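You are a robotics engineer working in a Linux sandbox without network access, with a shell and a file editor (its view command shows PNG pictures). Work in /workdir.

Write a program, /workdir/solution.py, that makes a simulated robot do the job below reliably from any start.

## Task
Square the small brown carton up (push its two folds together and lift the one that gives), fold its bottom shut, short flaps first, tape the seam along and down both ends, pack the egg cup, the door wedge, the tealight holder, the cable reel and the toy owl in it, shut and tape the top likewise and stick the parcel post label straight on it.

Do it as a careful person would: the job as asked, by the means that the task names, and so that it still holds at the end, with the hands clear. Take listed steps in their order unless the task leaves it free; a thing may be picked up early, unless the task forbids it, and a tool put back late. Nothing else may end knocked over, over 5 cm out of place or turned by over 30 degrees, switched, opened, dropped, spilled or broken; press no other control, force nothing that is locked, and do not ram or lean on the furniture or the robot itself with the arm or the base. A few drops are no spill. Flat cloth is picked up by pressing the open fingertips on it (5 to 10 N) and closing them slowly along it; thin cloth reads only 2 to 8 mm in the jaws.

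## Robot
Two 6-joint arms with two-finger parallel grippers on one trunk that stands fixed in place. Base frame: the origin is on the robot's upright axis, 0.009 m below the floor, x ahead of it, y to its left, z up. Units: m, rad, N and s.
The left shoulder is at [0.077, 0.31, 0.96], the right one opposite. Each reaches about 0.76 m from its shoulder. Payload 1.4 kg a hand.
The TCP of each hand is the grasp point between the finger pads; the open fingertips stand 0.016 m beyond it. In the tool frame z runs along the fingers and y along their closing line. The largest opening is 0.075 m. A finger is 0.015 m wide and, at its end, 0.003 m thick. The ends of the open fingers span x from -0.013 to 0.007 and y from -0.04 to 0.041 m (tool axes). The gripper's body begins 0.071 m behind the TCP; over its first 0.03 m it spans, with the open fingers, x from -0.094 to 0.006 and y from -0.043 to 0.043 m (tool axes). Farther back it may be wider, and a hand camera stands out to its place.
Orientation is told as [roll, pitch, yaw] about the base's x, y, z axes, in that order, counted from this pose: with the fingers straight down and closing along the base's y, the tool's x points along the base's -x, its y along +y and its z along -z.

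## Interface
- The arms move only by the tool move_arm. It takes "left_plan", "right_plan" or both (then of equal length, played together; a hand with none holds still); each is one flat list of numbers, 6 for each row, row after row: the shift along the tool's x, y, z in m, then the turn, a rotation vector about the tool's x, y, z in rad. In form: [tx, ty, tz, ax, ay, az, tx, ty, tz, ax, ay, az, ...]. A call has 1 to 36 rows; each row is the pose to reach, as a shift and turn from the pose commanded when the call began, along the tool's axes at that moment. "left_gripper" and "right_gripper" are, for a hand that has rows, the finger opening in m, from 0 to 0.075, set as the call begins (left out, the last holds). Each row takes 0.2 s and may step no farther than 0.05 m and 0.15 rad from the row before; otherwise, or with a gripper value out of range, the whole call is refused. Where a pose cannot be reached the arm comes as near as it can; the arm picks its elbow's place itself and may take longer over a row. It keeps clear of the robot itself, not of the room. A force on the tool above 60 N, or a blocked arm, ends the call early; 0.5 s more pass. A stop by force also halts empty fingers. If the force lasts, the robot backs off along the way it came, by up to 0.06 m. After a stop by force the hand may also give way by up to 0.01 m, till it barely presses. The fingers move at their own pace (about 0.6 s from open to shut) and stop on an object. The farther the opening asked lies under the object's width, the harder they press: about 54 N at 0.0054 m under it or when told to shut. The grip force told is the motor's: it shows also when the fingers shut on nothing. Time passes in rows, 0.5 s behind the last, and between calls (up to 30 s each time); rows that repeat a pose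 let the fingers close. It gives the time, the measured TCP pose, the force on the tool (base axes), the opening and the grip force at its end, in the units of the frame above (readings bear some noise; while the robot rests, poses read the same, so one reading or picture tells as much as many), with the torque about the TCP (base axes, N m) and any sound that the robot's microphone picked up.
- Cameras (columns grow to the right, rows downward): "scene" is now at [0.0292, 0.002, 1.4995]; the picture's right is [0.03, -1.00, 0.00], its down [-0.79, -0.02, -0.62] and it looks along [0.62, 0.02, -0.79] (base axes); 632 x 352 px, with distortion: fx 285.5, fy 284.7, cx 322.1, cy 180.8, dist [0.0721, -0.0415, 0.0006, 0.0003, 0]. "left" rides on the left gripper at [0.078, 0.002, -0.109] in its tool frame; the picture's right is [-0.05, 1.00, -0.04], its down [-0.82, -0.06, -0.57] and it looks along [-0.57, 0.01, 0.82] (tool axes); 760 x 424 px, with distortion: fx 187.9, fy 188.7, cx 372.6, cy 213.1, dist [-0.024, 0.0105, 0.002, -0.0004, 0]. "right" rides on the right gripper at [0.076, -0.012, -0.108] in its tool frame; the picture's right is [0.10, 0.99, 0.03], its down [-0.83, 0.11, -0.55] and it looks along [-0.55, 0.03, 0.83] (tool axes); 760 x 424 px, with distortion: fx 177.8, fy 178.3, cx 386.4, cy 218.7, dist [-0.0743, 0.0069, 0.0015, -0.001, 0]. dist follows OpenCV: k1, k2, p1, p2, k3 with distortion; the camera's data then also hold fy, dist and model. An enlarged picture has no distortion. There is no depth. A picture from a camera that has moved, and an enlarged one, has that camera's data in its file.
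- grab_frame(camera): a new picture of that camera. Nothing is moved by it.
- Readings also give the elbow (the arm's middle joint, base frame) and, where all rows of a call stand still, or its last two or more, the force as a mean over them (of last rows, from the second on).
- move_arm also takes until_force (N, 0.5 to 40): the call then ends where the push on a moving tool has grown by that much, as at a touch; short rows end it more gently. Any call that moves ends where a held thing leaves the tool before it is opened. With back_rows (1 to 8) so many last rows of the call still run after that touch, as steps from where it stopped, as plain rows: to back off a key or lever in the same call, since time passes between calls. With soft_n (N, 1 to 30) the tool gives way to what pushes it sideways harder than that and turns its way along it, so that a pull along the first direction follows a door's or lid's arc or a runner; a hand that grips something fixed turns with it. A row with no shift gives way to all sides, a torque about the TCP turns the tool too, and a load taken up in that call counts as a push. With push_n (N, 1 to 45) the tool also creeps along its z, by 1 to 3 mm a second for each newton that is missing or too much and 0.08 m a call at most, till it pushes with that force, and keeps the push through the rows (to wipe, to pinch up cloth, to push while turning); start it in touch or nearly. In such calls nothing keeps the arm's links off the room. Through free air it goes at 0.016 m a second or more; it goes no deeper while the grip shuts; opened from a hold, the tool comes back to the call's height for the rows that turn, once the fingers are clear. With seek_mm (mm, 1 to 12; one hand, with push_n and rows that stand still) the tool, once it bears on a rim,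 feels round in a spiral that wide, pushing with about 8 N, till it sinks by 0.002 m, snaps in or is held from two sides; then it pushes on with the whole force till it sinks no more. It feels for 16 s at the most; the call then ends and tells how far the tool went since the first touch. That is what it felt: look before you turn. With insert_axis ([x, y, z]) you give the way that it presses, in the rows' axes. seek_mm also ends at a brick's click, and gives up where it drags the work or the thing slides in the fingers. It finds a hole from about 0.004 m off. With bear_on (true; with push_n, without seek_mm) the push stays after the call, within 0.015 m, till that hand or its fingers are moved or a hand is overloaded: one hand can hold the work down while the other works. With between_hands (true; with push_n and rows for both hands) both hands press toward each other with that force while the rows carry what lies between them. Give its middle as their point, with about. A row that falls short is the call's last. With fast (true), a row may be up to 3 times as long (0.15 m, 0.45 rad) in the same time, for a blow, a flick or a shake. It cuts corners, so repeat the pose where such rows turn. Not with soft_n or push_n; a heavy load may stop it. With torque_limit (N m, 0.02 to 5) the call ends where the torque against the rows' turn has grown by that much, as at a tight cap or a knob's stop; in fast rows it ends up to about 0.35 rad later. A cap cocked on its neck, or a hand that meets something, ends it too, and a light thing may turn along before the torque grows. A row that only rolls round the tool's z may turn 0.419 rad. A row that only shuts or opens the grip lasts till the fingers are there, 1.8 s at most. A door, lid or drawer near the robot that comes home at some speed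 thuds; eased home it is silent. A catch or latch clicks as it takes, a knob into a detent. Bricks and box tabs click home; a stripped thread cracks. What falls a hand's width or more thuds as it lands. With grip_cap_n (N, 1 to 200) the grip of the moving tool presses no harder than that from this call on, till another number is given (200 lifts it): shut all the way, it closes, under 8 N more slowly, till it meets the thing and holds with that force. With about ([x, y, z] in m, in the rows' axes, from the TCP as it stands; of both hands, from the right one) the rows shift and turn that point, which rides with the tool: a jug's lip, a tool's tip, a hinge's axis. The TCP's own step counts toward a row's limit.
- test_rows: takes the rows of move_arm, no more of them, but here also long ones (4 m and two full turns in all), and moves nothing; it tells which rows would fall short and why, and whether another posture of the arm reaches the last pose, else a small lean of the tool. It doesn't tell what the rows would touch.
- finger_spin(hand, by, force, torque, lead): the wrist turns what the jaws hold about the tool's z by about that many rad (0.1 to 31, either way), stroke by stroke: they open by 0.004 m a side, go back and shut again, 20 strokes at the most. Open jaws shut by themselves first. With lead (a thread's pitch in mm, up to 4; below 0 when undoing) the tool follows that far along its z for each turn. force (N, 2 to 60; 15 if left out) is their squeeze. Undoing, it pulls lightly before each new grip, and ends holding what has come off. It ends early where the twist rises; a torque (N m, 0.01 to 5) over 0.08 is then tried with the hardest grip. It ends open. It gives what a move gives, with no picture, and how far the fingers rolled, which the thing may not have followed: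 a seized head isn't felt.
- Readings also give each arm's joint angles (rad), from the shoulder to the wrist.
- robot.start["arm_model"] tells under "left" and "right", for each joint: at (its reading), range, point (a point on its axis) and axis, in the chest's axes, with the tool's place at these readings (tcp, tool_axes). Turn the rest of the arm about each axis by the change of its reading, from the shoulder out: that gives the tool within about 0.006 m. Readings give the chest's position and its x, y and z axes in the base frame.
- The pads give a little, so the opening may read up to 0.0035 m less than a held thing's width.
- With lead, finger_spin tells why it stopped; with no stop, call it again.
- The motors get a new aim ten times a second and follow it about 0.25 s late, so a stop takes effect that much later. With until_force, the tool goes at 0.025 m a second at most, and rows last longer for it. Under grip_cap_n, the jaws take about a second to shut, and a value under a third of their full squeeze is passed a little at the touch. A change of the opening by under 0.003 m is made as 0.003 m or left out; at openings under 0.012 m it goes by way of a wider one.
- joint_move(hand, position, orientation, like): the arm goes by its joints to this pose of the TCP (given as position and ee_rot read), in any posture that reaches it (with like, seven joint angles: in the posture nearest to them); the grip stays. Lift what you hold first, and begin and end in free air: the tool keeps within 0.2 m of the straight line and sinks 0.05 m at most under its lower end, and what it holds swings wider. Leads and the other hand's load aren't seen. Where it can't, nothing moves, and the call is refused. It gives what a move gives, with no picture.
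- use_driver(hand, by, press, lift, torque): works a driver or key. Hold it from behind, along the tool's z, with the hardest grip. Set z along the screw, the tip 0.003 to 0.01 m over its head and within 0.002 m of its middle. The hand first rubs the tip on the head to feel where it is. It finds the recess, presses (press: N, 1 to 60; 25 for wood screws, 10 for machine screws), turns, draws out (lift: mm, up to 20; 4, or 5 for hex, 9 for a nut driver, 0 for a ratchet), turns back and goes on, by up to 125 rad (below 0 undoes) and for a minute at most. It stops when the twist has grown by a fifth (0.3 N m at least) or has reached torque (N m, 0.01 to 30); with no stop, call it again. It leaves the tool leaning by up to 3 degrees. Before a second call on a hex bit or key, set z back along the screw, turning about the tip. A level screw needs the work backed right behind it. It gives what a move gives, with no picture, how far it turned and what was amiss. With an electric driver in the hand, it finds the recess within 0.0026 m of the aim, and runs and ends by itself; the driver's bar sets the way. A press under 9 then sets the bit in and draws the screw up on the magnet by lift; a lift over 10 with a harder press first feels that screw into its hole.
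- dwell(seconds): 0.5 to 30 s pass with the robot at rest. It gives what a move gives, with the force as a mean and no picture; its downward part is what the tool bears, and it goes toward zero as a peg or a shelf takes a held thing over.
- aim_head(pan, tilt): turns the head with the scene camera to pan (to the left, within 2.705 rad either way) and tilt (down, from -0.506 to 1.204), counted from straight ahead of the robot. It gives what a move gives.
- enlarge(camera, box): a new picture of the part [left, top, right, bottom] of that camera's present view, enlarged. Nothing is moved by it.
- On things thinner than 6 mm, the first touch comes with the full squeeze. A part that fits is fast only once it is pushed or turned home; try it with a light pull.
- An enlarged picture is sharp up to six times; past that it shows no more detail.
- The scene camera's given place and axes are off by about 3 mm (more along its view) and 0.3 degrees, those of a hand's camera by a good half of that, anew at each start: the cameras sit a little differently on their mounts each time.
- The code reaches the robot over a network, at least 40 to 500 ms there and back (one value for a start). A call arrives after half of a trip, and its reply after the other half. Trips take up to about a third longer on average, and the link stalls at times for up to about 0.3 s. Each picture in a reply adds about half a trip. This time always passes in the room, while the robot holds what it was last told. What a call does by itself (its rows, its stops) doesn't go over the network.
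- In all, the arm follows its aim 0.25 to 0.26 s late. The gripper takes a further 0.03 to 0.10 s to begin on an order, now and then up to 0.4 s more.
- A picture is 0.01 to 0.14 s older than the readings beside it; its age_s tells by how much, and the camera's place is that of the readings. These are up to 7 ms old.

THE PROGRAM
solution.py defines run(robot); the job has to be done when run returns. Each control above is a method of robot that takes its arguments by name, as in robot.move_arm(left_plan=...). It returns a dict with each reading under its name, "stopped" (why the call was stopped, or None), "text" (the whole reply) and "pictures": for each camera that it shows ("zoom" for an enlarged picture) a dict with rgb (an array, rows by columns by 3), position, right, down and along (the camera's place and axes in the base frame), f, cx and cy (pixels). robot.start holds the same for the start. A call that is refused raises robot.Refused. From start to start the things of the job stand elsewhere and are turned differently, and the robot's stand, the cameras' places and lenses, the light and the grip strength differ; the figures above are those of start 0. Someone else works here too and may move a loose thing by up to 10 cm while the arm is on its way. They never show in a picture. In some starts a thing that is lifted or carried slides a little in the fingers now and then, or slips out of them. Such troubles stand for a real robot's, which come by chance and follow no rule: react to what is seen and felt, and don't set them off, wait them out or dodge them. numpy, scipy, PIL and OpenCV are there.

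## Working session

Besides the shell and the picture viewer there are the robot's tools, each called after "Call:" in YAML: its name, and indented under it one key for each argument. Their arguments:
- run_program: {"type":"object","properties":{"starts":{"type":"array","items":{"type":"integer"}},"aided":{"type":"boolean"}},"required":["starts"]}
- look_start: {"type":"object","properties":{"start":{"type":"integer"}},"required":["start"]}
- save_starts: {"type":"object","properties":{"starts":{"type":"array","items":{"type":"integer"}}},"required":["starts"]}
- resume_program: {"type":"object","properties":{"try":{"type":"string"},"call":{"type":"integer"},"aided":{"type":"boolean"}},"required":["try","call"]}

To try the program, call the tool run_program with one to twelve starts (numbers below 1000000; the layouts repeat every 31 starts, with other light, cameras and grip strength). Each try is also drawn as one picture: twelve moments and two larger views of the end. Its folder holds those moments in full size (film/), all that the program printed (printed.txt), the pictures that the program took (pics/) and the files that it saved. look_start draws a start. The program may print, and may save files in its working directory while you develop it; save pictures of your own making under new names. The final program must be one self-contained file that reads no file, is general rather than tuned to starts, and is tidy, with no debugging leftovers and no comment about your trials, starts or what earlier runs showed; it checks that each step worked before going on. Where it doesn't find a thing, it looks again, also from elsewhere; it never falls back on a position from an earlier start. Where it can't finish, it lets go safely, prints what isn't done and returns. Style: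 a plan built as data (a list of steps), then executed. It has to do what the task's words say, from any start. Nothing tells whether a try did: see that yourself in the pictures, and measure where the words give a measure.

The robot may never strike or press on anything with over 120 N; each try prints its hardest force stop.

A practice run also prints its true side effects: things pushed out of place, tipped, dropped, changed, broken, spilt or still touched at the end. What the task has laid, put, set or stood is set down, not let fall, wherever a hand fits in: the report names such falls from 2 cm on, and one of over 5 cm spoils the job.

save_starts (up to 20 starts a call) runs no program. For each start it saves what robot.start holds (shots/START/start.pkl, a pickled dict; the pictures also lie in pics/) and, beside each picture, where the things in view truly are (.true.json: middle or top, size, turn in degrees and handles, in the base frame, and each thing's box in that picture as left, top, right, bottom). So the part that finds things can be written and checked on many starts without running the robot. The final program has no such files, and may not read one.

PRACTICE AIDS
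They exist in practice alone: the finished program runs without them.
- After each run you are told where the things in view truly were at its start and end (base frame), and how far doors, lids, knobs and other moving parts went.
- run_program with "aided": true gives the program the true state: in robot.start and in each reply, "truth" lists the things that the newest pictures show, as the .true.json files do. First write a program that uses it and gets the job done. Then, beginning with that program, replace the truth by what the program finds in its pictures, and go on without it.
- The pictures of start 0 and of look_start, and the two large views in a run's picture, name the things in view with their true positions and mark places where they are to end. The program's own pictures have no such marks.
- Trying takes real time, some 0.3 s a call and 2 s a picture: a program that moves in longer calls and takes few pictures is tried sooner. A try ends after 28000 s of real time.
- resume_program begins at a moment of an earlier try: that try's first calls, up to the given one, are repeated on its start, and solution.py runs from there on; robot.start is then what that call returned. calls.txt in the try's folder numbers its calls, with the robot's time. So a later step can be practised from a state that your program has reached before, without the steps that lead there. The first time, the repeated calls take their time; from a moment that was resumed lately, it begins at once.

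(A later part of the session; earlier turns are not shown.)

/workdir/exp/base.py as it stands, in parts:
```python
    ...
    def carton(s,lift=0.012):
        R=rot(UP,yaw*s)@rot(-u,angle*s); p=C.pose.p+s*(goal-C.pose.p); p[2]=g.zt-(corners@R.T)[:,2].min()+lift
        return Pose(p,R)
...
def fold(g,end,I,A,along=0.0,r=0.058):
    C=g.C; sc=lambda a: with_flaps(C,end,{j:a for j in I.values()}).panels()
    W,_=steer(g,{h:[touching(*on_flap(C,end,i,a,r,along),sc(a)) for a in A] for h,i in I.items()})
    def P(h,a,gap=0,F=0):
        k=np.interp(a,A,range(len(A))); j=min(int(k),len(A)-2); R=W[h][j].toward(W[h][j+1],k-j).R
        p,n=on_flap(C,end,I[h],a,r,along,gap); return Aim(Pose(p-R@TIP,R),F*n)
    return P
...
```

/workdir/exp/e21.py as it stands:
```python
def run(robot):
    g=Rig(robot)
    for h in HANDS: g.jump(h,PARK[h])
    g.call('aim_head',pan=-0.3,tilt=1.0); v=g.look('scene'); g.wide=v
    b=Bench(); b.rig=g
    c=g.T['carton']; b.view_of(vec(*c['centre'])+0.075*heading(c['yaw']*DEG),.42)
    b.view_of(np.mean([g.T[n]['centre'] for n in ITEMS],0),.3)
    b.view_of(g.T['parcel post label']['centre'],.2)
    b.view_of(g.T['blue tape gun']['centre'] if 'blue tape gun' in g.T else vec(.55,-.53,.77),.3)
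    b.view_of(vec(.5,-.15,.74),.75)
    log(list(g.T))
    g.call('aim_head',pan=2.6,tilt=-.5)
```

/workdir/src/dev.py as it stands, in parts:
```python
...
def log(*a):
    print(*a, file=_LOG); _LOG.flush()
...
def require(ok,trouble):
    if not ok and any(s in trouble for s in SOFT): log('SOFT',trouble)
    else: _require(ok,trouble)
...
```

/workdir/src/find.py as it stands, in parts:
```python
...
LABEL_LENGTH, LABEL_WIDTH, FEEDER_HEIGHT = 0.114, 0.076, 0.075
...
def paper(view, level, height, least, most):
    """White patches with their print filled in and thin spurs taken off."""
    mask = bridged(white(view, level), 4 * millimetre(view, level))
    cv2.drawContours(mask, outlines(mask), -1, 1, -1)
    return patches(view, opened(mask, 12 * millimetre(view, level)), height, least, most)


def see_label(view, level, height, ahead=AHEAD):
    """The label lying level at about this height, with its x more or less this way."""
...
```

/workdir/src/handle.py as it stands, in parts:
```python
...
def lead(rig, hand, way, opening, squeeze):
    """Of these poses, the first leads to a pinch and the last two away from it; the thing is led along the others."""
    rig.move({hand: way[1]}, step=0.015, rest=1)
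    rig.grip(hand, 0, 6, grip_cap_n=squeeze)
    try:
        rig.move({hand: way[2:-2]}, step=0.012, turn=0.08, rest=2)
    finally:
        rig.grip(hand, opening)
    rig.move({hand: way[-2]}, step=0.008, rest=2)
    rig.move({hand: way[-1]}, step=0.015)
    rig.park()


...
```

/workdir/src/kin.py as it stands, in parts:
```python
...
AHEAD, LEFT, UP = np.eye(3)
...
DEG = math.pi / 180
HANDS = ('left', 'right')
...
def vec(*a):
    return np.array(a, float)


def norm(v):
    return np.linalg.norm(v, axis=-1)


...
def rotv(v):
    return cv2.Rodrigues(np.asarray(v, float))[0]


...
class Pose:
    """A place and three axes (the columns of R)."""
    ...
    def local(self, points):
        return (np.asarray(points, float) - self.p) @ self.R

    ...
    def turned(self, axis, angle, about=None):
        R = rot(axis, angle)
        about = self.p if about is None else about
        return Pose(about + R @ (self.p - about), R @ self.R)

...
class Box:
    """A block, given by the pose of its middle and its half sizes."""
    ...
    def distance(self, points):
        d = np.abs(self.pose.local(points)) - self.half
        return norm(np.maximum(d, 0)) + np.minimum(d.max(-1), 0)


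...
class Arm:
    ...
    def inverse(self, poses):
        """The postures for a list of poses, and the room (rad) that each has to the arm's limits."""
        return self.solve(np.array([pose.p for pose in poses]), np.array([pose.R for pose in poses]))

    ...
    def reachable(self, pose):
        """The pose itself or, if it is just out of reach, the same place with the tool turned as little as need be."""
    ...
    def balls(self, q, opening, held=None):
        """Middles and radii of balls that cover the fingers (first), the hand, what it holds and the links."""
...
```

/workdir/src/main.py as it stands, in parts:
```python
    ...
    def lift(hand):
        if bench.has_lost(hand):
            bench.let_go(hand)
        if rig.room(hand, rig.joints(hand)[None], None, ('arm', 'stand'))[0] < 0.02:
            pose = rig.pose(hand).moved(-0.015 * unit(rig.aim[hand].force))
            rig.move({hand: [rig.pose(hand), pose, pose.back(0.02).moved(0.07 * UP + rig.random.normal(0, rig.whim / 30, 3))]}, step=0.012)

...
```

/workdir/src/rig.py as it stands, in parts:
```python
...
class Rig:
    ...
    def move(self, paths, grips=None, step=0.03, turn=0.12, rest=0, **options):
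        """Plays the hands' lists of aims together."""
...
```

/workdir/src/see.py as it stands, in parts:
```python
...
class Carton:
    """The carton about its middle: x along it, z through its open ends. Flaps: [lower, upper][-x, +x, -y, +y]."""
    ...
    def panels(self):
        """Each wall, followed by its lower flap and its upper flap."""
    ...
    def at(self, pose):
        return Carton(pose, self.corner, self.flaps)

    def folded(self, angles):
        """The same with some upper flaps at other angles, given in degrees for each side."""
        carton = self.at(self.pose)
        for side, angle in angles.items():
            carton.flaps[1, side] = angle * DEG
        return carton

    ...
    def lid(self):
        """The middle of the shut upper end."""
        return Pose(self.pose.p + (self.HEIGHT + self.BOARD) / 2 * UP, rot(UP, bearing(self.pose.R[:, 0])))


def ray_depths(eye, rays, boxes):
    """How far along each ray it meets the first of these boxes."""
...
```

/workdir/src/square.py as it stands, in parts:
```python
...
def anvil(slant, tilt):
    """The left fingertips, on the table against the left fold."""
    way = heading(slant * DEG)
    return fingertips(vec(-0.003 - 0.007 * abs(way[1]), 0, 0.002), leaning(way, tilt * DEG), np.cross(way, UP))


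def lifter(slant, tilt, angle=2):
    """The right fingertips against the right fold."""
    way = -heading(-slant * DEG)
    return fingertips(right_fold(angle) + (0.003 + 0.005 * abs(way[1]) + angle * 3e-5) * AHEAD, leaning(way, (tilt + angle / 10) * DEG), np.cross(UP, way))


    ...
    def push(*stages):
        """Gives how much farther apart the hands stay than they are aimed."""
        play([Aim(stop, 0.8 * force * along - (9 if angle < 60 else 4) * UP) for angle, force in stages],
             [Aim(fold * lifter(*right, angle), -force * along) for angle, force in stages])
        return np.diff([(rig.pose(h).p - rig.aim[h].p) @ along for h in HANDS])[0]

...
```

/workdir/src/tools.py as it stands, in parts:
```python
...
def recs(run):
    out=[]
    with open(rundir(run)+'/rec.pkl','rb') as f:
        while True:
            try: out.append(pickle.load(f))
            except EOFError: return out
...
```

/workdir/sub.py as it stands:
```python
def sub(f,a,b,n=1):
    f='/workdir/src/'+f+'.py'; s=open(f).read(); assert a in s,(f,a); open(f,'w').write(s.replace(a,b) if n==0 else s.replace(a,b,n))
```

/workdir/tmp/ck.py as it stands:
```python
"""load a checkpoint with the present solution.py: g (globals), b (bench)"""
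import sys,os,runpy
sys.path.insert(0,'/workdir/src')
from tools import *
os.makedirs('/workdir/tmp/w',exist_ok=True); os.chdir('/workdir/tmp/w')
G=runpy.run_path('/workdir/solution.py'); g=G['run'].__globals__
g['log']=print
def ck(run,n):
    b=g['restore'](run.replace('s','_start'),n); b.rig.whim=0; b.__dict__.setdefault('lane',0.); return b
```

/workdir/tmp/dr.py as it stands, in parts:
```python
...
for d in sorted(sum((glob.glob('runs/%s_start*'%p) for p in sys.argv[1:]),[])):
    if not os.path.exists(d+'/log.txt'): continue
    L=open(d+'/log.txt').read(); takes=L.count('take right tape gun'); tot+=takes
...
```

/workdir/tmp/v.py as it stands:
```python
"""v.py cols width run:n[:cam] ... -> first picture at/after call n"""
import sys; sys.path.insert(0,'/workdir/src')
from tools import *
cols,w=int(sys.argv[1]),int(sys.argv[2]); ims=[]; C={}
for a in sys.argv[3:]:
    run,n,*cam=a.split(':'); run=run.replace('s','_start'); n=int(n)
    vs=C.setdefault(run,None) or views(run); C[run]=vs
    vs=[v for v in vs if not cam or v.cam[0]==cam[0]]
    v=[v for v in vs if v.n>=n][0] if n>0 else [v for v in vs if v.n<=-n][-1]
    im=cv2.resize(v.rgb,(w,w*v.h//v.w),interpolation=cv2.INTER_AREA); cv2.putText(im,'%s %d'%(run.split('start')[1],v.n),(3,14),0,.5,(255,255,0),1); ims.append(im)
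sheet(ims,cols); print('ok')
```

```bash
cd /workdir && for s in 16 4; do A='lw' ./lg 067_start$s 150 | sed -n '/square the carton up attempt 0/,/stand the carton bottom/p' | grep '^>>\|^XXX\|^=====' | sed -E 's/\[[-0-9. ]+\] \[[-0-9. ]+\] //; s/[][(),]//g' | awk -v s=$s 's==4 || /attempt 3/{n++} s==4 || n>=3 || NR==8' | cut -c1-75; done; for r in runs/067_start*; do A='lw' ./lg ${r#runs/} 200 | grep -B1 '=====.*stand the carton bottom up attempt 0' | grep -o 'lw:[0-9.]*' | tr '\n' ' '; done; python3 tmp/v.py 3 480 067s16:103:s 067s16:107:s 067s16:-115:s && echo ok
```

```text
XXXXX a fingertip has slipped off its fold call 102
===== square the carton up attempt 3 call 191 t 1261.4 cpu 20
>> -1 -1 -1 0 7 -2 0.475 -0.103 0.746 -98.0 0 lw=15
>> -1 0 -7 -8 -14 -27 0.475 -0.103 0.746 -98.0 0 lw=15
>> -1 0 -7 -6 -9 -18 0.475 -0.103 0.746 -98.0 0 lw=15
>> held 0.475 -0.103 0.746 -98.0 0 lw=15
XXXXX the carton is not square call 210
>> 0.475 -0.103 0.746 -98.0 0 lw=15
===== square the carton up attempt 3 call 212 t 1517.9 cpu 22
>> 1 0 -2 2 2 10 0.477 -0.098 0.747 -98.0 0 lw=81
>> -3 0 -6 5 23 22 0.476 -0.099 0.746 -98.0 0 lw=120
>> -3 0 -6 10 15 24 0.476 -0.099 0.746 -98.0 0 lw=135
>> held 0.475 -0.1 0.746 -98.0 0 lw=135
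===== stand the carton bottom up attempt 0 call 231 t 1773.1 cpu 22
===== square the carton up attempt 0 call 76 t 158.9 cpu 11
>> -1 -4 3 0 0 2 0.436 -0.163 0.745 -90.0 0 lw=2
>> 0 -2 -4 0 3 -1 0.436 -0.159 0.744 -91.0 0 lw=2
>> -2 -2 -3 -4 8 -1 0.434 -0.157 0.744 -92.0 0 lw=11
>> -1 0 -4 -5 9 2 0.434 -0.157 0.744 -92.0 0 lw=31
>> 0 1 -3 -1 -1 -2 0.439 -0.158 0.746 -92.0 1 lw=55
>> 0 1 -3 0 0 -1 0.438 -0.159 0.745 -92.0 1 lw=84
>> 0 -1 -6 -1 -13 -27 0.435 -0.109 0.744 -93.0 0 lw=105
>> 0 2 -7 -7 -15 -10 0.434 -0.09 0.744 -105.0 0 lw=119
>> held 0.435 -0.089 0.744 -105.0 0 lw=118
XXXXX the carton is not square call 108
>> 0.442 -0.084 0.744 -104.0 0 lw=68?
===== square the carton up attempt 1 call 110 t 453.1 cpu 13
>> -3 1 -4 -1 4 1 0.441 -0.083 0.744 -105.0 0 lw=84
>> 1 0 4 -6 -9 -17 0.427 -0.114 0.744 -105.0 0 lw=127
>> 1 0 4 -3 -7 1 0.436 -0.085 0.744 -106.0 0 lw=135
>> held 0.436 -0.084 0.744 -106.0 0 lw=135
===== stand the carton bottom up attempt 0 call 129 t 710.0 cpu 14
ok
ok
```

View /workdir/tmp/a.png

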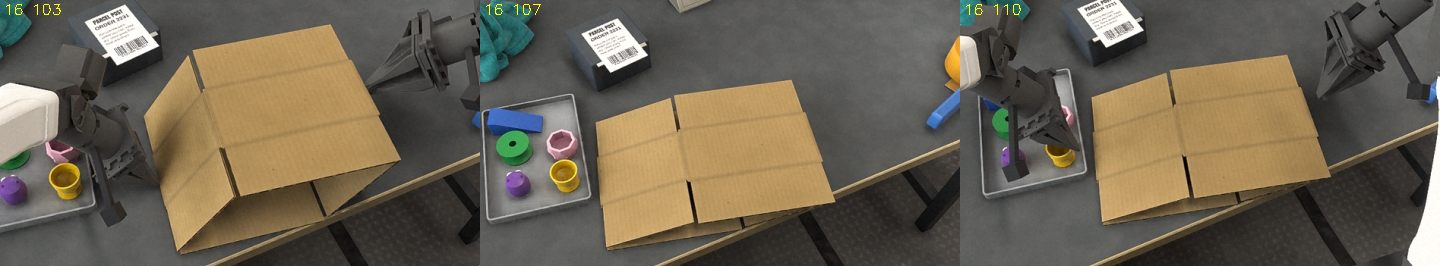

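```bash
cd /workdir
cat > tmp/e.py <<'E'
from sub import sub
sub('square', '''        require(max(norm(rig.pose(h).p - rig.aim[h].p) for h in HANDS) < leeway, 'a fingertip has slipped off its fold')
''', '''        off_arc = norm(rig.pose('right').p - hinge) - norm(rig.aim['right'].p - hinge)
        require(max(norm(rig.pose('left').p - rig.aim['left'].p), abs(off_arc)) < leeway, 'a fingertip has slipped off its fold')
''')
sub('square', "    stop = fold * anvil(*left)\n", "    stop, hinge = fold * anvil(*left), fold.at(Carton.LENGTH * AHEAD)\n")
sub('square', "'right': lifter(*right, corner)})", "'right': lifter(*right, max(2, corner - 4))})")
sub('square', '''    push(*[(angle, 2.5) for angle in np.linspace(corner if corner >= 10 else 60, 86, 5)])
''', '''    push(*[(angle, 2.5 + 2 * (angle < 45)) for angle in np.linspace(corner - 4 if corner >= 10 else 60, 86, 5)])
''')
sub('find', '''        pose = Pose(carton.pose.p + vec(*x[:2], 0), rotv(x[2:5]) @ carton.pose.R)
''', '''        rise = abs(carton.pose.R[2, 1]) * Carton.WIDTH / 2 * (math.sin(carton.corner + x[5]) - math.sin(carton.corner))
        pose = Pose(carton.pose.p + vec(*x[:2], rise), rotv(x[2:5]) @ carton.pose.R)
''')
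sub('find', '''    for patch in paper(view, level, height, 0.005, 0.012):
''', '''    for patch in paper(view, level, height, 0.005, 0.012):
        if any(ray_depths(view.pose.p, patch.points - view.pose.p, [box]).max() < 9 for box in others):
            continue

''')
sub('find', '''def see_label(view, level, height, ahead=AHEAD):
    """The label lying level at about this height, with its x more or less this way."""''', '''def see_label(view, level, height, ahead, others=()):
    """The label lying level at about this height, with its x more or less this way, and no part of these other things."""''')
sub('bench', "self.level, self.level + FEEDER_HEIGHT)", "self.level, self.level + FEEDER_HEIGHT, AHEAD, self.rig.obstacles['leaflet'])")
sub('main', '''    try:
        lift('right')
''', '''    try:
        rig.move({hand: rig.pose(hand) for hand in HANDS})
        lift('right')
''')
sub('fake', "b.carton.lid() if a else", "b.carton.lid() if len(a)<2 else")
E
PYTHONPATH=. python3 tmp/e.py; sed -n '74,83p' src/see.py; sed -n '/^def see_leaflet/,/^def see_tray/p' src/find.py; cat > tmp/lb.py <<'E'
from ck import *
import glob,re
for d in sorted(glob.glob('/workdir/runs/06[5-9]_start*')+glob.glob('/workdir/runs/07?_start*')):
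    R=d.split('/')[-1]; L=open(d+'/log.txt').read(); m=re.search(r'stick the label on attempt 0 call (\d+)',L)
    if not m or len(sys.argv)>1 and not R.startswith(sys.argv[1]): continue
    b=ck(R.replace('_start','s'),int(m[1])); rs=recs(R); plans=re.findall(r"label plan.*?, (.*)\)",L)[1::2]
    for r in rs[int(m[1]):]:
        if r['args'].get('grip_cap_n')==30:
            h='left' if 'left_plan' in r['args'] else 'right'; b.rig.now=r; t=[t for q in rs[r['n']:r['n']+3] for t in q.get('truth',[]) if 'label' in t['name']]
            print(R[1:].replace('_start','s'),plans and plans.pop(0)[:22],np.round(b.label.local(b.rig.pose(h).at(0,0,.016))*1000+[57,0,0]),np.round((b.label.p-b.rig.bias-b.rig.T['parcel post label']['centre'])*1000),'MISS' if t and norm(vec(*t[-1]['centre'])-b.rig.T['parcel post label']['centre'])<.02 else '')
E
./mk FAILS=14; cd tmp; python3 lb.py
```

```text
def ray_depths(eye, rays, boxes):
    """How far along each ray it meets the first of these boxes."""
    nearest = np.full(len(rays), np.inf)
    for box in boxes:
        start, d = box.pose.local(eye), rays @ box.pose.R + 1e-12
        a, b = (-box.half - start) / d, (box.half - start) / d
        enter, leave = np.minimum(a, b).max(1), np.maximum(a, b).min(1)
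        nearest = np.where((enter < leave) & (enter > 0), np.minimum(nearest, enter), nearest)
    return nearest

def see_leaflet(view, level):
    """A box round the leaflet on its stand."""
    corners = vec(*[(x, y, z) for x, z in ((0, 0), (0.12, 0.265)) for y in (-0.21, 0.21)])
    for patch in paper(view, level, level, 0.08, 2):
        if patch.pose.p[0] > 0.6:
            def pose(x):
                return level_pose(patch.points[:, 0].min() + x[0], patch.pose.p[1] + x[1], level, x[2])

            x, misfit = fit_hulls(view, [patch], lambda x: [pose(x).at(corners)], vec(.2, .2, .5))
            log('leaflet', pose(x), '%.4f' % misfit)  # DEV
            if misfit < 0.04:
                return Box(pose(x) * Pose([0.06, 0, 0.133], rot(LEFT, 24 * DEG)), (0.008, 0.215, 0.15))
    return None


def see_tray(view, level, middle):
65s13 'left', (-1, -20), 20, [13. -1.  6.] [-3. -0. -0.] 
65s15 'right', (1, 0), 36, ( [16. -1. 11.] [ 2. -1. -1.] 
65s19 'right', (1, 0), 36, ( [19.  3. 16.] [-0.  1. -0.] 
65s2 'right', (1, 0), 28, ( [19.  0. 14.] [-1. -1.  0.] 
65s23 'right', (1, 0), 12, ( [6. 4. 9.] [-1.  0. -1.] 
65s7 'left', (-1, -40), 28, [10.  8. 12.] [ 2. -2. -0.] 
65s8 'left', (-1, -20), 28, [17.  8.  8.] [ 1. -1. -1.] 
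67s10 'right', (1, 0), 36, ( [15. -2.  5.] [-2.  1.  0.] MISS
67s10 'right', (1, 0), 36, ( [13. -1.  1.] [-2.  1.  0.] MISS
67s10 'right', (1, 0), 36, ( [14. -1.  4.] [-2.  1.  0.] MISS
67s10 'right', (1, 0), 36, ( [14. -1.  5.] [-2.  1.  0.] MISS
67s10 'right', (1, 0), 36, ( [18. -2. 10.] [-2.  1.  0.] 
67s11 'right', (1, -20), 4,  [12.  3.  8.] [ 0. -0. -1.] 
67s12 'right', (1, 0), 36, ( [16. 10. 15.] [ 1. -2. -0.] 
67s14 'right', (1, -20), 36, [21. -1. 16.] [ 1. -2. -3.] 
67s16 'right', (1, 0), 36, ( [21. -3. 19.] [-0.  1.  0.] 
67s3 'left', (1, 0), 12, (2 [13.  0.  1.] [-2. -0.  1.] 
67s4 'left', (-1, -20), 28, [15.  0. 10.] [-1. -1.  1.] 
67s9 'right', (1, 0), 36, ( [20.  0. 15.] [-1.  0. -1.] 
```

```bash
cd /workdir && cat > tmp/e.py <<'E'
from sub import sub
sub('find', '''        if any(ray_depths(view.pose.p, patch.points - view.pose.p, [box]).max() < 9 for box in others):
''', '''        if ray_depths(view.pose.p, (patch.pose.p - view.pose.p)[None], others)[0] < 1.1:
''')
sub('label', '''    rig, label = bench.rig, bench.label
''', '''    rig, label = bench.rig, bench.label * Pose(0.003 * bench.attempt * AHEAD)
''')
sub('label', '''    seen = bench.see_label() or label
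    require(norm(seen.p - label.p) < 0.015''', '''    seen = bench.see_label() or bench.label
    require(norm(seen.p - bench.label.p) < 0.015''')
sub('label', '''    if bench.see_label():
''', '''    seen = bench.see_label()
    if seen and norm(seen.p - bench.label.p) < 0.05:
''')
E
PYTHONPATH=. python3 tmp/e.py; sed -n '4,129p' src/pack.py | grep -v '# DEV'; ./lg 067_start0 140 | sed -n '/pack the tealight holder attempt 0/,/cable reel attempt 2/p' | grep -v '^steer\|^hover\|^item\|^tealight\|^ *true' | head -50
```

```text
# Where each thing goes on the carton's floor, the tilt at which the hand fits in with it there,
# and how high over its foot the fingertips can still hold it, which keeps them off the tray's rim.
SLOTS = {'egg cup': (0.005, -0.008, 0, 0.014), 'door wedge': (0.053, 0.034, 30, 0.013), 'tealight holder': (-0.056, -0.034, 32, 0.008),
         'cable reel': (0.058, -0.032, 32, 0.012), 'toy owl': (-0.04, 0.038, 22, 0.011)}


def gripping(item, yaw, tilt, roll=0, height=0.009, along=0.0):
    """The hand on a thing from above, tilted toward its camera's side, which faces this yaw in the thing's axes."""
    side = item.pose.R @ heading(yaw * DEG)
    R = rot(side, roll * DEG) @ axes(leaning(-side, tilt * DEG), side)
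    height = max(height - 0.015 * abs(R[2, 1]), 0.001 + abs(R[2, 1]) * (item.half[1] + 0.004))
    return Pose(item.pose.at(along, 0, height - 0.016 * R[2, 2] - item.half[2]), R)


def grip_yaws(bench, name, item):
    """The sides that a thing can be taken from, each with how little room the fingertips have there."""
    yaws, others = {}, [box for other, box in bench.items.items() if other != name]
    long = item.half[0] > 1.5 * item.half[1]
    for yaw in (-20, 0, 20, 160, 180, 200) if long else range(0, 360, 15):
        tips = item.pose.at(np.outer((-1, 1), (item.half[1] + 0.014) * heading((yaw + 90) * DEG)))
        gaps = [np.maximum(box.distance(tips), norm((tips - box.pose.p)[:, :2]) - box.half[0]).min() for box in others]
        gaps.append(abs((bench.tray.half - np.abs(bench.tray.pose.local(tips)))[:, :2].min()) if bench.tray.distance(item.pose.p) > 0.03
                    else max(0, (bench.tray.half - np.abs(bench.tray.pose.local(tips)))[:, :2].min()))
        yaws[yaw] = min(shortfall(min(gaps), 0.012), 2) + (0.3 if long and yaw % 180 else 0)
    return yaws, others


def grip_for_packing(bench, name, item):
    """The right hand's best side for a thing, at the tilt that it is packed with, and its cost."""
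    tilt, (yaws, others) = SLOTS[name][2], grip_yaws(bench, name, item)
    return choose(bench.rig, 'right', {(yaw, tilt): cost for yaw, cost in yaws.items()},
                  lambda *o: [gripping(item, *o), gripping(item, *o).moved(0.07 * UP)], 0.075, [others] * 2, ('table', 'tray', 'arm', *ITEMS))


def take_item(bench, hand, name, *grip):
    take_up(bench, hand, name, lambda hand=None: bench.find_item(name, hand), lambda item: gripping(item, *grip),
            2 * bench.items[name].half[1], 14)


def pass_over(bench, name):
    """The left hand sets a thing down where the right one reaches it."""
    rig, item = bench.rig, bench.items[name]
    yaws, others = grip_yaws(bench, name, item)
    spot = bench.free_spot(bench.packing_spot + (0.01, 0.22), 0.07, 0.06, [name])
    hold = SLOTS[name][3], item.half[1] - item.half[0]

    def set_down(turn):
        return Box(level_pose(*spot, bench.level + item.half[2], turn * DEG), item.half)

    def best(options, pose):
        return choose(rig, 'left', options, lambda *o: [pose(*o), pose(*o).moved(0.07 * UP)], 0.075,
                      [others + rig.obstacles['table'] + [bench.tray]] * 2, ('table', 'tray', 'arm', *ITEMS))[0]

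    grip = best({(yaw, tilt, roll, *hold): abs(tilt - 15) / 100 + abs(roll) / 30 + yaws[yaw]
                 for yaw in yaws for tilt in range(-20, 56, 6) for roll in range(-40, 41, 10)}, lambda *o: gripping(item, *o))
    turn, = best({(turn - grip[0],): grip_for_packing(bench, name, set_down(turn))[1] for turn in range(45, 256, 15)},
                 lambda turn: gripping(set_down(turn), *grip))
    take_item(bench, 'left', name, *grip)
    lay_down(bench, 'left', gripping(set_down(turn), *grip))
    rig.park()


def way_in(bench, pose):
    """Poses that lead down to this one in the carton, keeping the hand off its flaps as far as there is room."""
    rig, carton = bench.rig, bench.carton
    middles, radii = rig.balls('right', rig.arm['right'].inverse([pose])[0][0])
    local, inner = carton.pose.local(middles), vec(Carton.LENGTH, Carton.WIDTH) / 2
    way = []
    for lift, margins in ((0.2, (.03, .03)), (0.16, (.03, .03)), (0.125, (.02, .03)), (0.09, (.02, .02)), (0.06, (.02, .01))):
        low = local[:, 2] - radii + min(lift, 0.16) < Carton.HEIGHT / 2 + Carton.FLAP + 0.02
        least = margins - inner - (local[low, :2] - radii[low, None]).min(0)
        most = inner - margins - (local[low, :2] + radii[low, None]).max(0)
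        shift = np.where(least < most, np.clip(0, least, most), (least + most) / 2)
        way.append(pose.moved(carton.pose.R @ np.r_[shift, lift]))
    return way + [pose.moved(0.045 * UP), pose.moved(-0.003 * UP)]


def put_in(bench, name):
    rig, carton, half = bench.rig, bench.carton, bench.items[name].half
    x, y, tilt, _ = SLOTS[name]
    slot = Box(Pose(np.r_[carton.pose.at(x, y, 0)[:2], bench.level + 0.008 + half[2]], carton.lid().R), half)
    way = way_in(bench, gripping(slot, 180 * (x > 0), tilt).turned(carton.pose.R[:, 0], 4.5 * y))
    rig.travel('right', way[0])
    bench.confirm_carton()
    bench.confirm_load('right')
    gone = way[:1]
    try:
        for pose in way[1:]:
            rig.move({'right': pose}, step=0.012, rest=1)
            require(rig.pose('right').p[2] < pose.p[2] + 0.018, 'the hand has caught on the carton')
            gone.append(pose)
        rig.grip('right', min(0.075, rig.width('right') + 0.012))
        bench.let_go('right', way[-1])
    finally:
        rig.move({'right': gone[::-1]}, step=0.015)


def is_packed(bench, name):
    """Whether the right hand's camera sees the thing in the carton."""
    carton = bench.carton
    floor = carton.pose.at([(x, y, -0.02) for x in (-0.07, 0, 0.07) for y in (-0.04, 0.04)])
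    view = bench.hand_view('right', floor, UP, carton.panels())
    bench.rig.park()
    colour = DEEP_YELLOW if ITEMS[name][0] is YELLOW else ITEMS[name][0]
    found = patches(view, opened(coloured(view, bench.level, colour), 3), floor[0, 2], 0.0003, 0.008)
    return any(np.all(np.abs(carton.pose.local(patch.pose.p)[:2]) < (0.115, 0.08)) for patch in found)


def pack(bench, name):
    if not bench.attempt or see_item(bench.overview(), bench.level, name, bench.floor) or not is_packed(bench, name):
        set_carton(bench, bench.packing_spot, ACROSS, 0.035)
        bench.rig.park()
        grip, cost = grip_for_packing(bench, name, bench.find_item(name))
        if cost > 0.6:
            pass_over(bench, name)
            grip, cost = grip_for_packing(bench, name, bench.find_item(name))
        bench.find_carton()
        take_item(bench, 'right', name, *grip)
        put_in(bench, name)
        require(is_packed(bench, name), 'the %s is not to be seen in the carton' % name)
    del bench.items[name]
    bench.rig.obstacles.pop(name, None)
    bench.find_carton()
===== pack the tealight holder attempt 0 call 470 t 1436.7 cpu 61
choose grip_for_packing r [180, 32] 0.99 
take left tealight holder 0.051 0.053 [2 -1 0]
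choose grip_for_packing r [120, 32] 0.00 
carton [0.487 -0.302 0.798] yaw -87.3 corner 91.9 [90 90 90 90 0 0 1 -4] share 0.93 cover 0.88 off [0 0 0]
take right tealight holder 0.053 0.054 [0 -1 -1]
carton [0.487 -0.301 0.798] yaw -87.3 corner 91.8 [90 90 90 90 0 -2 1 -4] share 0.94 cover 0.85 off [0 0 0]
carton [0.487 -0.301 0.798] yaw -87.3 corner 91.8 [90 90 90 90 0 -2 1 -4] share 0.94 cover 0.85 off [0 0 0]
>> [2 0 5] [-0.4 -0.3 -0.4] [-0.1 0.3 -0.9] [0.407, -0.305, 0.801] 93.0 90
>> [1 -3 6] [-0.4 -0.3 -0.4] [-0.3 1.1 -3 ] [0.407, -0.305, 0.801] 93.0 90
>> [0 1 6] [-0.4 -0.3 -0.4] [0 -0.1 -0.2] [0.407, -0.305, 0.801] 93.0 90
>> [0 1 6] [-0.4 -0.3 -0.4] [0 -0.1 -0.2] [0.407, -0.305, 0.801] 93.0 90
>> [-3 2 -5] [-0.4 -0.3 -0.4] [0.4 -0.7 1.4] [0.403, -0.306, 0.801] 94.0 90
 !! the right forearm leant on something, up to 5 N
>> [22 2 21] [-0.4 -0.3 -0.4] [-1.5 0.4 -2.8] [0.406, -0.306, 0.809] 94.0 93
 !! the right forearm leant on something, up to 6 N
XXXXX the hand has caught on the carton call 506
>> [-0.4 -0.3 -0.4] [0.1 -0.5 2.5] [0.403, -0.306, 0.801] 94.0 90
carton [0.483 -0.301 0.798] yaw -86.2 corner 91.9 [90 90 90 90 -2 0 1 -4] share 0.94 cover 0.87 off [-4 0 0]
===== pack the tealight holder attempt 1 call 515 t 1538.5 cpu 64
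choose grip_for_packing r [180, 32] 0.07 
carton [0.483 -0.301 0.798] yaw -86.2 corner 91.9 [90 90 90 90 -2 0 1 -4] share 0.93 cover 0.87 off [0 0 0]
take right tealight holder 0.051 0.054 [1 -1 0]
carton [0.483 -0.301 0.798] yaw -86.2 corner 91.8 [90 90 90 90 -2 -2 0 -4] share 0.95 cover 0.84 off [0 0 0]
carton [0.483 -0.301 0.798] yaw -86.2 corner 91.8 [90 90 90 90 -2 -2 0 -4] share 0.95 cover 0.84 off [0 0 0]
>> [1 0 4] [-0.4 -0.3 -0.4] [-0.2 0.1 -0.2] [0.403, -0.306, 0.801] 94.0 90
>> [0 -1 3] [-0.4 -0.3 -0.4] [-0.3 0.3 -0.7] [0.403, -0.306, 0.801] 94.0 90
>> [0 1 5] [-0.4 -0.3 -0.4] [0 0 -0.5] [0.403, -0.306, 0.801] 94.0 90
>> [1 1 5] [-0.4 -0.3 -0.4] [0 0.1 -0.8] [0.403, -0.306, 0.801] 94.0 90
>> [-2 2 -6] [-0.4 -0.3 -0.4] [0.3 -0.9 2 ] [0.401, -0.307, 0.801] 94.0 90
 !! the right forearm leant on something, up to 6 N
>> [26 1 21] [-0.4 -0.3 -0.4] [-1.7 0.6 -3.4] [0.405, -0.307, 0.811] 94.0 94
 !! the right forearm leant on something, up to 7 N
XXXXX the hand has caught on the carton call 535
>> [-0.4 -0.3 -0.4] [0.1 -0.1 1.6] [0.401, -0.307, 0.801] 94.0 90
carton [0.481 -0.301 0.798] yaw -85.7 corner 91.8 [90 90 90 90 -2 0 1 -4] share 0.90 cover 0.87 off [-2 0 0]
carton [0.481 -0.301 0.798] yaw -85.7 corner 91.8 [90 90 90 90 -2 0 1 -4] share 0.90 cover 0.87 off [-2 0 0]
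===== pack the tealight holder attempt 2 call 544 t 1600.6 cpu 66
choose grip_for_packing r [150, 32] 0.08 
carton [0.481 -0.301 0.798] yaw -85.7 corner 91.9 [90 90 90 90 -2 0 1 -4] share 0.91 cover 0.87 off [0 0 0]
take right tealight holder 0.054 0.053 [1 1 -1]
carton [0.481 -0.301 0.798] yaw -85.7 corner 91.8 [90 90 90 90 -2 -2 1 -4] share 0.95 cover 0.85 off [0 0 0]
carton [0.481 -0.301 0.798] yaw -85.7 corner 91.8 [90 90 90 90 -2 -2 0 -4] share 0.95 cover 0.85 off [0 0 0]
>> [4 -1 4] [-0.4 -0.3 -0.3] [-0.1 0.6 -1.6] [0.401, -0.307, 0.801] 94.0 90
>> [1 -3 4] [-0.4 -0.3 -0.4] [-0.3 0.7 -1.5] [0.401, -0.307, 0.801] 94.0 90
>> [0 0 4] [-0.4 -0.3 -0.4] [0 0.1 -0.4] [0.401, -0.307, 0.801] 94.0 90
>> [2 1 5] [-0.4 -0.3 -0.4] [0 0 -0.3] [0.401, -0.307, 0.801] 94.0 90
>> [-1 3 -6] [-0.4 -0.3 -0.4] [0.4 -0.9 1.9] [0.399, -0.307, 0.801] 95.0 90
 !! the right forearm leant on something, up to 6 N
>> [26 2 20] [-0.4 -0.3 -0.4] [-1.7 0.3 -2.7] [0.403, -0.307, 0.811] 95.0 94
```

```bash
cd /workdir && ./mk FAILS=14; ./lg 067_start0 140 | sed -n '/pack the tealight holder attempt 3/,/cable reel attempt 1/p' | grep -v '^steer\|^hover\|^item\|^tealight\|^ *true' | tail -n +9 | cut -c1-125 | uniq | head -22; grep -c "leant on" runs/067*/log.txt | tr '\n' ' ' | sed 's/runs.067_start//g; s/.log.txt//g'; cat > tmp/t.py <<'E'
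from ck import *
b=ck('067s0',470); rig=b.rig; arm=rig.arm['right']; c=b.carton
for name in ('egg cup','door wedge','tealight holder','cable reel','toy owl'):
    x,y,tilt,_=g['SLOTS'][name]; half=vec(.025,.025,.015)
    slot=Box(Pose(np.r_[c.pose.at(x,y,0)[:2],b.level+.008+half[2]],c.lid().R),half)
    for roll in (4.5*y/DEG,0,8):
        p=g['gripping'](slot,180*(x>0),tilt).turned(c.pose.R[:,0],roll*DEG); q,s=arm.inverse([p]); r=arm.reachable(p); q=arm.inverse([r])[0]
        m,rad=rig.balls('right',q[0],.05); gap=np.min([bx.distance(m) for bx in c.panels()],0)-rad
        print(name[:4],'%.0f'%roll,'slack %.2f'%s[0],np.round(q[0],1),np.round(gap[-4:]*1000),np.round(gap[18:-9].min()*1000),np.round(c.pose.local(m[-1])*1000+[0,0,50]))
E
cd tmp; python3 t.py; cd ..; python3 tmp/v.py 2 560 067s0:-640:s 067s0:-660:s
```

```text
>> [1 -3 6] [-0.4 -0.3 -0.3] [-0.3 1 -2.7] [0.398, -0.308, 0.801] 95.0 90
>> [1 1 5] [-0.4 -0.3 -0.3] [0.2 0.1 -0.8] [0.398, -0.308, 0.801] 95.0 90
>> [1 0 4] [-0.4 -0.3 -0.3] [0 0.2 -0.9] [0.398, -0.308, 0.801] 95.0 90
>> [-2 1 -6] [-0.4 -0.3 -0.3] [0.2 -0.3 0.2] [0.397, -0.308, 0.801] 95.0 90
>> [5 1 7] [-0.4 -0.3 -0.3] [-0.3 0.1 -1.5] [0.402, -0.305, 0.801] 94.0 90
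packed? tealight holder [(([-0.053, -0.036]), 0.002)] (([-0.055, -0.037, -0.03 ]), 0)
carton [0.466 -0.299 0.798] yaw -86.6 corner 92.0 [90 90 90 90 -2 -1 0 -5] share 0.74 cover 0.89 off [-13 2 0]
carton [0.466 -0.299 0.798] yaw -86.6 corner 92.0 [90 90 90 90 -2 -1 0 -5] share 0.73 cover 0.89 off [-13 2 0]
===== pack the cable reel attempt 0 call 597 t 1713.5 cpu 71
choose grip_for_packing r [0, 32] 1300.00 [1000 1000]
take left cable reel 0.054 0.054 [2 0 0]
choose grip_for_packing r [120, 32] 0.00 
carton [0.466 -0.299 0.798] yaw -86.6 corner 92.1 [90 90 90 90 -2 -1 0 -5] share 0.71 cover 0.89 off [0 0 0]
carton [0.466 -0.299 0.798] yaw -86.6 corner 92.1 [90 90 90 90 -2 -1 1 -5] share 0.72 cover 0.90 off [0 0 0]
take right cable reel 0.054 0.054 [1 1 1]
carton [0.457 -0.297 0.798] yaw -80.6 corner 93.5 [90 90 90 90 -1 -1 0 -9] share 0.47 cover 0.91 off [-8 2 0]
carton [0.442 -0.298 0.798] yaw -84.7 corner 87.4 [90 90 90 90 -1 -1 1 -9] share 0.45 cover 0.92 off [-23 1 0]
XXXXX the carton has been moved call 625
>> [-0.4 -0.2 -0.1] [0.2 -0.2 -0.1] [0.386, -0.304, 0.801] 93.0 90
carton [0.466 -0.299 0.798] yaw -86.5 corner 92.1 [90 90 90 90 -2 -1 1 -5] share 0.71 cover 0.89 off [23 -1 0]
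carton [0.466 -0.299 0.798] yaw -86.6 corner 92.1 [90 90 90 90 -2 -1 0 -5] share 0.72 cover 0.89 off [23 -1 0]
===== pack the cable reel attempt 1 call 634 t 1798.2 cpu 74
0:6 1:0 10:3 11:6 12:8 14:8 16:12 25:0 3:7 4:6 6:1 9:1 egg  -2 slack 0.67 [-0.1  0.8  1.5  0.8 -0.  -1.4] [142. 110.  88.  70.] 3.0 [ 50.   1. 271.]
egg  0 slack 0.67 [-0.1  0.8  1.6  0.8 -0.  -1.4] [148. 115.  88.  70.] 3.0 [ 49.  -8. 271.]
egg  8 slack 0.68 [-0.1  0.7  1.8  0.6  0.  -1.4] [170. 130.  91.  53.] 1.0 [ 47. -41. 269.]
door 9 slack 0.58 [-0.   0.8  1.6  0.6 -0.5 -1.5] [146. 111.  84.  66.] -0.0 [  7.  -6. 265.]
door 0 slack 0.58 [-0.   0.9  1.3  0.8 -0.5 -1.5] [120.  97.  88.  59.] -6.0 [  8.  31. 268.]
door 8 slack 0.58 [-0.   0.8  1.6  0.6 -0.5 -1.5] [144. 110.  84.  69.] -0.0 [  7.  -3. 266.]
teal -9 slack 0.42 [-0.   0.8  1.5  1.   0.5  1.6] [137. 105.  82.  70.] 0.0 [ -4.   5. 263.]
teal 0 slack 0.42 [-0.   0.7  1.7  0.7  0.6  1.6] [164. 125.  88.  54.] -7.0 [ -5. -31. 266.]
teal 8 slack 0.41 [-0.   0.6  1.9  0.5  0.6  1.6] [185. 141.  95.  44.] -23.0 [ -6. -64. 265.]
cabl -8 slack 0.59 [-0.   0.8  1.6  0.9 -0.6 -1.5] [142. 109.  83.  68.] 4.0 [  8.  -2. 264.]
cabl 0 slack 0.59 [-0.   0.7  1.8  0.6 -0.6 -1.5] [167. 127.  89.  52.] -5.0 [  7. -36. 266.]
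cabl 8 slack 0.60 [-0.   0.6  1.9  0.4 -0.5 -1.5] [187. 142.  96.  42.] -22.0 [  6. -69. 263.]
toy  10 slack 0.46 [0.  0.8 1.6 0.6 0.4 1.6] [148. 114.  89.  73.] -2.0 [-19.  -3. 271.]
toy  0 slack 0.47 [0.  0.9 1.3 0.9 0.4 1.6] [118.  98.  94.  61.] -9.0 [-18.  39. 274.]
toy  8 slack 0.46 [0.  0.8 1.5 0.7 0.4 1.6] [143. 112.  89.  76.] -2.0 [-19.   5. 272.]
ok
```

```bash
cd /workdir && cat > tmp/pk.py <<'E'
import glob,re,sys
for d in sorted(sum((glob.glob('/workdir/runs/%s_start*'%p) for p in sys.argv[1:]),[])):
    L=open(d+'/log.txt').read(); o=[]
    for part in L.split('===== ')[1:]:
        if not part.startswith('pack'): continue
        st=re.findall(r'^>> \[([^\]]*)\] \[[^\]]*\] \[[^\]]*\] \[([^\]]*)\]',part,re.M)
        if len(st)>=6:
            x=[float(s[1].split(',')[0]) for s in st]; y=[float(s[1].split(',')[1]) for s in st]
            o.append('%s %s c%.0f,%.0f%s'%(part[9:11],','.join('%d'%float(v) for v in st[5][0].split()),1000*(x[5]-x[0]),1000*(y[5]-y[0]),' L'+max(re.findall(r'leant on something, up to (\d+)',part),key=int) if 'leant' in part else ''))
    if o: print(d[-10:].split('start')[1],'|'.join(o))
E
python3 tmp/pk.py 065 067; grep -n "HAND = " -A6 src/kin.py | cut -c1-200; cat > tmp/t.py <<'E'
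from ck import *
b=ck('067s0',470); rig=b.rig; arm=rig.arm['right']; c=b.carton.folded(dict.fromkeys(range(4),0))
for name in ('door wedge','tealight holder','cable reel','toy owl'):
    x,y,tilt,_=g['SLOTS'][name]; half=vec(.025,.025,.015)
    slot=Box(Pose(np.r_[c.pose.at(x,y,0)[:2],b.level+.008+half[2]],c.lid().R),half)
    p=g['gripping'](slot,180*(x>0),tilt).turned(c.pose.R[:,0],4.5*y); q,s=arm.inverse([p])
    m,rad=rig.balls('right',q[0],.05); G=np.array([bx.distance(m) for bx in c.panels()])-rad; gap=G.min(0)
    print(name[:4],[(k,int(gap[k]*1000),G[:,k].argmin(),np.round(c.pose.local(m[k])*1000+[0,0,50]).astype(int).tolist()) for k in np.argsort(gap)[:5]])
E
cd tmp; python3 t.py
```

```text
13 eg 12,-2,9 c3,4|do 2,-2,5 c0,0 L4|te 28,1,17 c3,0 L8|ca 26,-2,15 c4,0 L7|to 0,1,5 c0,1
15 eg 6,-1,6 c0,-1|do 1,-2,4 c0,-1|te 1,2,6 c0,2|ca 3,-2,5 c1,0|to 0,3,4 c0,2
19 eg 10,-2,9 c1,0 L6|do 4,0,7 c0,0|te 21,1,16 c1,0 L6|ca 26,-2,17 c2,0 L7|to 2,3,4 c0,3
2 eg 11,-1,9 c2,-1 L6|do 1,-1,4 c0,0|te 29,1,16 c3,2 L7|ca 25,1,13 c6,0 L6|to 1,3,4 c2,7
23 eg 13,-3,9 c3,4 L4|do 4,-2,14 c0,0|te 2,0,5 c1,0|ca 18,-1,13 c1,-2 L6|to -4,3,3 c1,3 L6
7 eg 13,-3,8 c1,1 L4|do 4,-1,4 c0,0|te 3,0,4 c0,0|ca 5,1,5 c1,0|to 2,-2,5 c0,0
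8 eg 5,-2,6 c0,0|do 1,-2,4 c0,-1|te 25,0,13 c-4,-1 L7|ca 17,-1,10 c-1,-1 L5|to 2,-1,3 c0,0
0 eg 7,-2,11 c1,-1|do -1,-3,5 c0,0|te 22,2,21 c-1,-1 L6|te 26,1,21 c2,-1 L7|te 26,2,20 c2,0 L6|te 5,1,7 c4,3
10 eg 7,-3,6 c0,0|do 1,-2,4 c0,0|te 25,0,14 c2,0 L7|ca 5,-2,6 c0,-1|to 1,1,4 c0,0
11 eg 14,-2,9 c1,0|do 1,-2,5 c0,0|te 31,0,15 c4,0 L8|ca 19,-3,13 c1,-3 L6|to 2,2,4 c1,2
12 eg 13,-3,10 c2,-1|do 5,5,4 c1,2 L4|te 32,6,13 c1,2 L9|ca 29,5,12 c5,-1 L9|to -1,8,1 c2,13
14 eg 11,-3,9 c4,5 L4|do 1,-2,4 c-1,-4|te 39,-3,18 c4,-1 L10|te 5,-1,5 c3,-1 L5|ca 15,-5,10 c2,-1 L5|to 1,-2,3 c0,1
16 eg 14,1,11 c2,1 L5|do 3,-2,9 c0,0|te 29,3,18 c4,0 L7|ca 21,-1,19 c1,0 L7|ca 22,-1,18 c1,0 L7|ca 27,0,17 c3,0 L7|to 1,2,3 c0,0
3 eg 11,-2,9 c2,0 L5|do 2,1,3 c0,0|te 29,5,13 c-2,5 L8|ca 28,1,12 c4,0 L8|to -3,5,-1 c0,12
4 eg 8,-3,5 c1,-1|do 0,-1,4 c0,0|te 29,-1,13 c-1,-1 L8|ca 17,-3,9 c-3,-1 L5|to 1,-1,4 c0,1
6 eg 12,-2,7 c2,3 L5|do 1,-1,5 c0,0|te 1,1,6 c-4,1|ca 2,0,4 c0,0|to 1,-1,2 c-1,1
9 eg 6,-5,8 c4,6|do 1,0,4 c0,0|te 2,2,5 c1,3|ca 12,-5,9 c2,0 L5|to 2,2,2 c1,7
168:    HAND = np.array([[x, y, -.088, .02] for x in (-.008, -.043, -.078) for y in (-.027, 0, .027)] +
169-                    [[-.044, 0, -.12, .032], [-.044, 0, -.166, .045], [.015, 0, -.125, .012],
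170-                     [.045, 0, -.125, .012], [.085, 0, -.122, .028]])
171-    # among all the balls: the camera and what is held, those at the shoulder and those from there to past the elbow
172-    OUTRIGGERS, SHOULDER, UPPER = slice(31, -9), slice(-9, -7), slice(-9, -2)
173-
174-    def __init__(self, hand):
door [(np.int64(6), -5, np.int64(9), [31, 64, 88]), (np.int64(4), 0, np.int64(9), [39, 62, 67]), (np.int64(31), 0, np.int64(0), [-82, 24, 91]), (np.int64(7), 0, np.int64(9), [71, 61, 99]), (np.int64(8), 0, np.int64(11), [82, 58, 126])]
teal [(np.int64(6), -5, np.int64(6), [-32, -64, 87]), (np.int64(4), 0, np.int64(6), [-41, -63, 66]), (np.int64(31), 0, np.int64(3), [81, -25, 86]), (np.int64(7), 0, np.int64(6), [-71, -60, 99]), (np.int64(8), 0, np.int64(8), [-82, -58, 127])]
cabl [(np.int64(15), -3, np.int64(6), [34, -63, 87]), (np.int64(13), 1, np.int64(6), [43, -61, 66]), (np.int64(16), 1, np.int64(6), [73, -59, 99]), (np.int64(17), 1, np.int64(8), [84, -57, 127]), (np.int64(31), 4, np.int64(0), [-79, -24, 86])]
toy  [(np.int64(15), -7, np.int64(9), [-26, 67, 92]), (np.int64(13), -3, np.int64(9), [-31, 66, 70]), (np.int64(16), -2, np.int64(9), [-67, 64, 97]), (np.int64(17), -2, np.int64(11), [-82, 61, 123]), (np.int64(31), -1, np.int64(5), [85, 24, 109])]
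```

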